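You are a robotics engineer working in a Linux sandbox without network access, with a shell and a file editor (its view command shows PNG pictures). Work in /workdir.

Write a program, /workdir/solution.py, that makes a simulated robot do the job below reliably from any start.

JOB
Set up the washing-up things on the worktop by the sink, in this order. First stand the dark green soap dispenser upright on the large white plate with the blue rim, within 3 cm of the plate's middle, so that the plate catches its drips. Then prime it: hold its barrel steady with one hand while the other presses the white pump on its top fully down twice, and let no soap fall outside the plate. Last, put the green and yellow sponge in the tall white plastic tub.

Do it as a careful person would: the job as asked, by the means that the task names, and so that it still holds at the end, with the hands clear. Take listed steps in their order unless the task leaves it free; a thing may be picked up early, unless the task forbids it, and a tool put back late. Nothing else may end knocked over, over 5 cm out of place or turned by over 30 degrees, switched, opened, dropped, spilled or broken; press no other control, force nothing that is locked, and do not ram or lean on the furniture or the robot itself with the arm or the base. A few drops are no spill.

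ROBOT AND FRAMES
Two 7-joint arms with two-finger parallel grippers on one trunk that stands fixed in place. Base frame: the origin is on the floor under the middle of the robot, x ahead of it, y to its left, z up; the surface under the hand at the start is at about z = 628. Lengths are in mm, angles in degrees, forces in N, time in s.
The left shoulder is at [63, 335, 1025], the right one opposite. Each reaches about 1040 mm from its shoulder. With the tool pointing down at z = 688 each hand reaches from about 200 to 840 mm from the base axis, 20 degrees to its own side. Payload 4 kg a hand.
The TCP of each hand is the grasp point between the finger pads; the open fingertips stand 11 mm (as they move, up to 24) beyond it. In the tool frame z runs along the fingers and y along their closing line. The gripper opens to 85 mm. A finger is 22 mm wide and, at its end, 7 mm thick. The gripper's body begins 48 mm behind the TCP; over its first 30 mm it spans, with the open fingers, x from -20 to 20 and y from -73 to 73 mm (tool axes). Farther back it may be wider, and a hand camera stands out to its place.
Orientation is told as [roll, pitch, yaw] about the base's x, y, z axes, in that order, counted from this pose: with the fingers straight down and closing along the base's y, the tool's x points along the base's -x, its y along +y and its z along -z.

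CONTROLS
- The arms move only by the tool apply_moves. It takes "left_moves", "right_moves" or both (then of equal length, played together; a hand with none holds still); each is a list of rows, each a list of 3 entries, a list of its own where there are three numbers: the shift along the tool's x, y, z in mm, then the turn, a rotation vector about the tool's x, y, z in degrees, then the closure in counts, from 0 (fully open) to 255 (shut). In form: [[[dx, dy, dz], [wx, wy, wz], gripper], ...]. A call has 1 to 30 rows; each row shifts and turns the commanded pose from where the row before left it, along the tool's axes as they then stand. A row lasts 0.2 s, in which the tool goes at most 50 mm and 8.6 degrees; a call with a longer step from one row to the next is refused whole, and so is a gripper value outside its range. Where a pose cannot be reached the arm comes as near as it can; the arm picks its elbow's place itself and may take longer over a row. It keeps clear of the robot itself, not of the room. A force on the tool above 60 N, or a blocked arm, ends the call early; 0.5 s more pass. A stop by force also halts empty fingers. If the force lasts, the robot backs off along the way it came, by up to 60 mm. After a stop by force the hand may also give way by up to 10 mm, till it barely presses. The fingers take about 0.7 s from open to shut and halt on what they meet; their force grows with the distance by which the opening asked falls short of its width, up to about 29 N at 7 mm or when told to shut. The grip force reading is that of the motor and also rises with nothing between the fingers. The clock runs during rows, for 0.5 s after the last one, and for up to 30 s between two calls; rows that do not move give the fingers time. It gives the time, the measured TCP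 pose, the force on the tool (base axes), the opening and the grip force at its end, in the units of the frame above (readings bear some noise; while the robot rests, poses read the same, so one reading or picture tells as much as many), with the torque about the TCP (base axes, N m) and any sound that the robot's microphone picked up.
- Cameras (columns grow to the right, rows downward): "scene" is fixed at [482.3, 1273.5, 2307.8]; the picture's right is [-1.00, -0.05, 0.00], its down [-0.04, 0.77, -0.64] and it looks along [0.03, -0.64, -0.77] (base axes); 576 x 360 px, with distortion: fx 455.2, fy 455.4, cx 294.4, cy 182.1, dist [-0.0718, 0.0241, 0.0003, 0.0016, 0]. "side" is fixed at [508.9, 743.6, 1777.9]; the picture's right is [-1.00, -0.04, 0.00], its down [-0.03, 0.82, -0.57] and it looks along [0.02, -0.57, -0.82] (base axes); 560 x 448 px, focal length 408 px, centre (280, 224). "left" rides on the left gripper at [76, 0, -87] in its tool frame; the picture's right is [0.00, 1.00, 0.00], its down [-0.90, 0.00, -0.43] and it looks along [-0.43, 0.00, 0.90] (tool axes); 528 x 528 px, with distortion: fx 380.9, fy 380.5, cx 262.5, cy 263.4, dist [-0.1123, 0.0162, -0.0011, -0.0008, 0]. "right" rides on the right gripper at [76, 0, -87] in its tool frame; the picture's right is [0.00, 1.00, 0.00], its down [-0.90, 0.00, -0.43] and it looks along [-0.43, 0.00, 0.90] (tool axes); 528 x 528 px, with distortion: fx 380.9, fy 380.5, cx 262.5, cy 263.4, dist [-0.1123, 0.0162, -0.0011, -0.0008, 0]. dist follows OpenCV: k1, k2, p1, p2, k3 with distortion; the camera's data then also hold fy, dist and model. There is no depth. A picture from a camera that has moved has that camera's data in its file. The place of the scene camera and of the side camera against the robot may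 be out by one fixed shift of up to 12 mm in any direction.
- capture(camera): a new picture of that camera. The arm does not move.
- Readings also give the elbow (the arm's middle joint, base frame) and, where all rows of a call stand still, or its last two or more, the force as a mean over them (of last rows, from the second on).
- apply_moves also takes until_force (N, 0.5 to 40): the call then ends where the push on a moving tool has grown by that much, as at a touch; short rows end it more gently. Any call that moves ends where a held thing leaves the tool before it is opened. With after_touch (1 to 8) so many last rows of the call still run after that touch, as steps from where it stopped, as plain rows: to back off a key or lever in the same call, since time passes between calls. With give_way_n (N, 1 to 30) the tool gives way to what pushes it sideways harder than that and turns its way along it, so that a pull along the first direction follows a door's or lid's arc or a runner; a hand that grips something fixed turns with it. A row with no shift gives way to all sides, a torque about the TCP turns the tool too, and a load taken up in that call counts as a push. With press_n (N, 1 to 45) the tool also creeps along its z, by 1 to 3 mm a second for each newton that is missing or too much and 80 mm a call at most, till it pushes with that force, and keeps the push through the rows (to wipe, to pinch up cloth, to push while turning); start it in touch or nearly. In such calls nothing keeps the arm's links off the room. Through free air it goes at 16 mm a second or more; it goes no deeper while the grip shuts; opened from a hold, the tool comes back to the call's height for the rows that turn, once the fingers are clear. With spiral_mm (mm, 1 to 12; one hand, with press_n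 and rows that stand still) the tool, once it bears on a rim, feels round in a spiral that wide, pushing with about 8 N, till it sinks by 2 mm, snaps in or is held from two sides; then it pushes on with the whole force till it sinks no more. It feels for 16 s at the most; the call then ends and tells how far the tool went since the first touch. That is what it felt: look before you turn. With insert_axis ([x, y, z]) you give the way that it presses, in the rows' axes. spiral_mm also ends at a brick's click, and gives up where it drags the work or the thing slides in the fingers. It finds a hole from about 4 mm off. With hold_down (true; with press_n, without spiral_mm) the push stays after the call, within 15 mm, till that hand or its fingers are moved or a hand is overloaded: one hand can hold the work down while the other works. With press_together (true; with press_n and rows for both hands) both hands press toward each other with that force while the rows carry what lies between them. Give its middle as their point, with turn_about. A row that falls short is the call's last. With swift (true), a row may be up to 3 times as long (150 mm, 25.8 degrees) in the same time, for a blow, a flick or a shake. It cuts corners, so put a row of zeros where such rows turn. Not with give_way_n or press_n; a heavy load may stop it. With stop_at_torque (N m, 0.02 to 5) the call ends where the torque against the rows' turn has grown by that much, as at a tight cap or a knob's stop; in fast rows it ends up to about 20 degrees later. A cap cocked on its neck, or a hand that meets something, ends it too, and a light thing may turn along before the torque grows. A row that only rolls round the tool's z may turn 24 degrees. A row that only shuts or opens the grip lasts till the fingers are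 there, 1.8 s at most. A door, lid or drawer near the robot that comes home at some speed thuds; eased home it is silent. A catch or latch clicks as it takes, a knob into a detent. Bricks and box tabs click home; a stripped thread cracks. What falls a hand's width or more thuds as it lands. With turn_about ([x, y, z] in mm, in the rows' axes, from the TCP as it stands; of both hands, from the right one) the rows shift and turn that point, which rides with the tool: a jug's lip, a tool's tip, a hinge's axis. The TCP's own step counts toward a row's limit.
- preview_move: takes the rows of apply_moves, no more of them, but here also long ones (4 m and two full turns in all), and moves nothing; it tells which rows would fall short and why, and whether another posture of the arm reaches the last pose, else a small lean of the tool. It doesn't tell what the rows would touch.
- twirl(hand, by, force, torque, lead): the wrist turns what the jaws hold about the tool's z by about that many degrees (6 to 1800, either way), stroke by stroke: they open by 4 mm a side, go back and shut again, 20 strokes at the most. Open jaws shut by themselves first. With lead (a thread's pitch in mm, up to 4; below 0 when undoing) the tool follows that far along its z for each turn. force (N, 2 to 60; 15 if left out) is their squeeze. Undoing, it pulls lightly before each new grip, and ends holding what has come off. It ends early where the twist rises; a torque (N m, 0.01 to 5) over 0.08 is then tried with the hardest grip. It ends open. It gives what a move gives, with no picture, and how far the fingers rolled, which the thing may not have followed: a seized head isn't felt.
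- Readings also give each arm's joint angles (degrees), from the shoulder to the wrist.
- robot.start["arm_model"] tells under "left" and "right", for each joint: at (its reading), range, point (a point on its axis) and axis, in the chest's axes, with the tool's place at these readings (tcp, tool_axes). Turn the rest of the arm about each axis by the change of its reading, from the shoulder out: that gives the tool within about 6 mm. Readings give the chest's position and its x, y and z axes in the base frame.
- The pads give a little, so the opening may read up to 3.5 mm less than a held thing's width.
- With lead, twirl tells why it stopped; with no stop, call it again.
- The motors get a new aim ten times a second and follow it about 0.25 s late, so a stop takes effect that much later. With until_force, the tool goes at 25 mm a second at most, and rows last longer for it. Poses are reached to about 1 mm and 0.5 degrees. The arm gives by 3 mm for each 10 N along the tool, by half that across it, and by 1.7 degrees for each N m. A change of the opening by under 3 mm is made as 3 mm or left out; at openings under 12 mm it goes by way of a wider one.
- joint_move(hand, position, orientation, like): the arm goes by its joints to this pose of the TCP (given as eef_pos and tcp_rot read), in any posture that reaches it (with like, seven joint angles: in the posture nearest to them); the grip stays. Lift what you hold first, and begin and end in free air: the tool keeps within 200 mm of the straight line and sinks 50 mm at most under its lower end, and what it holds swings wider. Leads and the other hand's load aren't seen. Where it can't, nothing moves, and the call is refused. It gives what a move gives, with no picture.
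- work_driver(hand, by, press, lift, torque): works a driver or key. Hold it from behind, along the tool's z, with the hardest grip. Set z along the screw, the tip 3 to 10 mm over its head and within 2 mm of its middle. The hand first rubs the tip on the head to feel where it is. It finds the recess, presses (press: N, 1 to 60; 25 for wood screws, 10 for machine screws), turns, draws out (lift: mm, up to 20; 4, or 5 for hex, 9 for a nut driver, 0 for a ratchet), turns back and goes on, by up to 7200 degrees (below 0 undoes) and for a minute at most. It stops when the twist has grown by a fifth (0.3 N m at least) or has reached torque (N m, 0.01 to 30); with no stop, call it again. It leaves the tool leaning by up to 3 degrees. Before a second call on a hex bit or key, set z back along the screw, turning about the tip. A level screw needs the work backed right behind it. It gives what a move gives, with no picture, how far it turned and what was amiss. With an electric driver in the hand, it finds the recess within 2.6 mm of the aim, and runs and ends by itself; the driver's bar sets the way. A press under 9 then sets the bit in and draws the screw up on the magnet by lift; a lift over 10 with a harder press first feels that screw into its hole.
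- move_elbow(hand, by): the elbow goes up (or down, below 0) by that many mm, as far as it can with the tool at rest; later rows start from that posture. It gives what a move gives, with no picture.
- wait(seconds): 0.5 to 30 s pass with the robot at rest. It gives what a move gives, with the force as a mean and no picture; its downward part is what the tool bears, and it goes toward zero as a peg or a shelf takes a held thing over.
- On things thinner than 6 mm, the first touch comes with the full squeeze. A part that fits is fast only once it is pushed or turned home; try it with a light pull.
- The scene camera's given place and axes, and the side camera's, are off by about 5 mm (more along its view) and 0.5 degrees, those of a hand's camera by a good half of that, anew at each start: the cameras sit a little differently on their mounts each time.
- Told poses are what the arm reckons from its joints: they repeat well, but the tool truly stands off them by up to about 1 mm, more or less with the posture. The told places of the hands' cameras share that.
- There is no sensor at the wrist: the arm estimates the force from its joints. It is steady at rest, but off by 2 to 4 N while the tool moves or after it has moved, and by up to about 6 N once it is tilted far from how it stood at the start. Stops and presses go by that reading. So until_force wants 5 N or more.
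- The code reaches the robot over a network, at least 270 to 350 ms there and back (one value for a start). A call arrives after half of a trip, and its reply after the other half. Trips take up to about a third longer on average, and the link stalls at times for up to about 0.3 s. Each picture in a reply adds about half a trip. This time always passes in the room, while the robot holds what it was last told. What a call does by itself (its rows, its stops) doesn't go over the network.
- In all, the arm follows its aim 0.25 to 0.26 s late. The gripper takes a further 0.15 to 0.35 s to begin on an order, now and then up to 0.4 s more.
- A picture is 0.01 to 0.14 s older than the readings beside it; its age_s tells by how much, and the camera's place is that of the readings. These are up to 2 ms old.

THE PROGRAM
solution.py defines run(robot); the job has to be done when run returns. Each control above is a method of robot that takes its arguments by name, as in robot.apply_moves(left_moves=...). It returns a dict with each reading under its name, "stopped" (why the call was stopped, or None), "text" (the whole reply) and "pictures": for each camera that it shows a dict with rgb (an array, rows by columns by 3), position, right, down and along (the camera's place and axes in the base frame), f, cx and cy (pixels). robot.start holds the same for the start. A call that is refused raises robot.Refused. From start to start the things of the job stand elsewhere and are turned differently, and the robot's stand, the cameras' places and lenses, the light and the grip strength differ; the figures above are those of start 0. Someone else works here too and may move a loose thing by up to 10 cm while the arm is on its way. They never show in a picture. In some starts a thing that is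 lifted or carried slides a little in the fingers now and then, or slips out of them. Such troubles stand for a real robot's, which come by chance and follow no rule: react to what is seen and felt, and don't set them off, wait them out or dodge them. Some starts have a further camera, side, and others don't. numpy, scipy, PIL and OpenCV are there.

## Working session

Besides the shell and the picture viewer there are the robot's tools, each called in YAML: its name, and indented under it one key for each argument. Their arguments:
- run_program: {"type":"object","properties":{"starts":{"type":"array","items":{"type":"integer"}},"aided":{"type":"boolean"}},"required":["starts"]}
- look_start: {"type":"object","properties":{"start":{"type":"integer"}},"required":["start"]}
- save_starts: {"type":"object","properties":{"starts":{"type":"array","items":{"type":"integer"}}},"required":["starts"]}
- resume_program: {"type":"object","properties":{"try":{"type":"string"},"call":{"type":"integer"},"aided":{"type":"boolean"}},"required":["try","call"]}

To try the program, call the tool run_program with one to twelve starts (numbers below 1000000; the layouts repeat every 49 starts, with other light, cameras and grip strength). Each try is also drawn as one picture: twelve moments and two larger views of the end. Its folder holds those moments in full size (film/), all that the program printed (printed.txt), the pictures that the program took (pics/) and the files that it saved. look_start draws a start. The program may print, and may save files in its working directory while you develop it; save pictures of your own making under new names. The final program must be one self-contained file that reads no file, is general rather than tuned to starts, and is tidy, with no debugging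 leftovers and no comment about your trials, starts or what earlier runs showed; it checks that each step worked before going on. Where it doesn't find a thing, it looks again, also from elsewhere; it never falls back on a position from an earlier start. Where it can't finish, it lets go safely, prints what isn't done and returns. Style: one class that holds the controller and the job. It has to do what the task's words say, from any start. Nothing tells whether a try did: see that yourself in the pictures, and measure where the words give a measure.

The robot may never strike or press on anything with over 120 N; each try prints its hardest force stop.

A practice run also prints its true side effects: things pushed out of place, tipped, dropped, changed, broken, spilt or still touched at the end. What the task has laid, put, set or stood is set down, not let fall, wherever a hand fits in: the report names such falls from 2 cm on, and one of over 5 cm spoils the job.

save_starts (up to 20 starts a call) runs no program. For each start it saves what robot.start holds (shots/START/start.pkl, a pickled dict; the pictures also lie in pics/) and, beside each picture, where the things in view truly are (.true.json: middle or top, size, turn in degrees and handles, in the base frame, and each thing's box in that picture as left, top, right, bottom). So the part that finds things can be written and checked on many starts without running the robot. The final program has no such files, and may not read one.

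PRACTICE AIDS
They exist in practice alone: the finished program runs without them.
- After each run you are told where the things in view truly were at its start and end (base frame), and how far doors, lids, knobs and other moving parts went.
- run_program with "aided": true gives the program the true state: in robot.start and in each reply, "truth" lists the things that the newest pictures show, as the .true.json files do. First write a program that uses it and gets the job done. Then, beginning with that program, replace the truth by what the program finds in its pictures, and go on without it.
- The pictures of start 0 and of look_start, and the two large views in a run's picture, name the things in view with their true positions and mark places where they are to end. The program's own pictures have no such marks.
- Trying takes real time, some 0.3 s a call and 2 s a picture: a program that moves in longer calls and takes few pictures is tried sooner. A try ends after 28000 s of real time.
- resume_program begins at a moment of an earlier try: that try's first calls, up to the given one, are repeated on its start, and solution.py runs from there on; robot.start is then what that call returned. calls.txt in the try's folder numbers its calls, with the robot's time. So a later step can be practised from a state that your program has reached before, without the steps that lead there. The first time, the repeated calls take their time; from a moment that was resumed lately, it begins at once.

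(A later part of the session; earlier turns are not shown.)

View /workdir/runs/049_start1066/film.png

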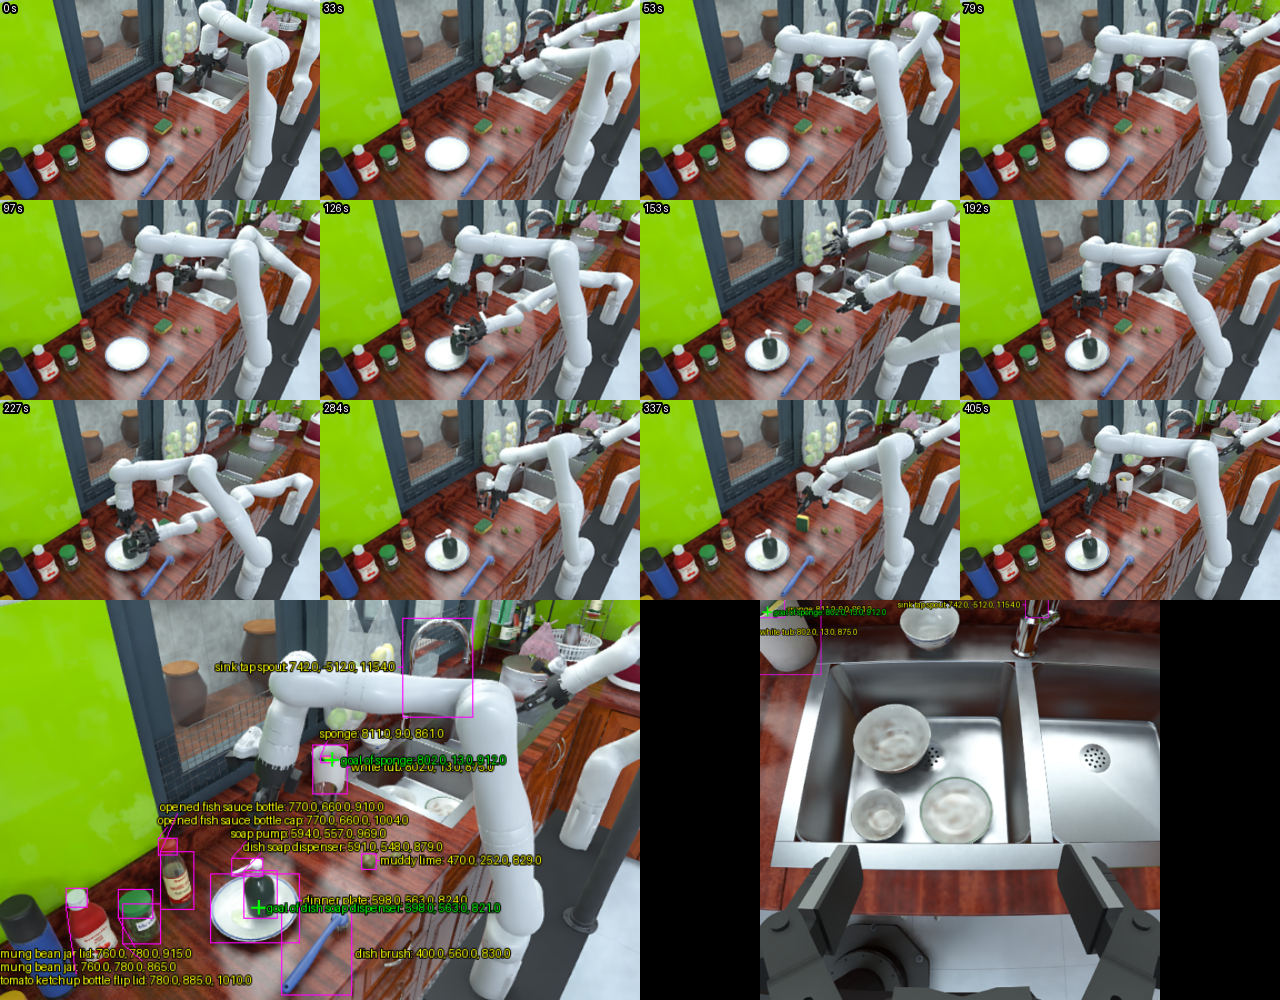

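View /workdir/runs/049_start1060/film.png

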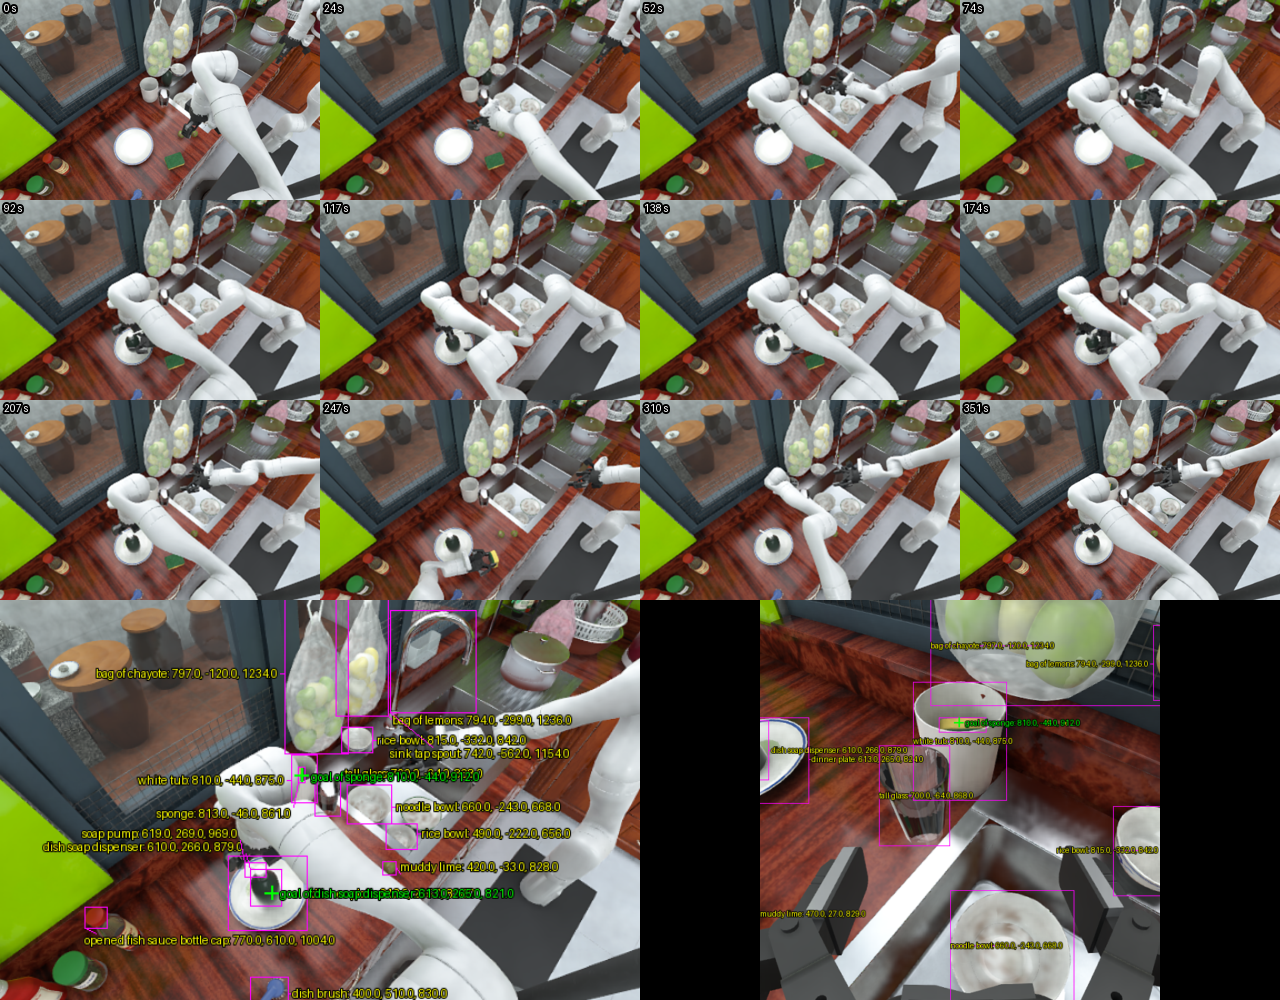

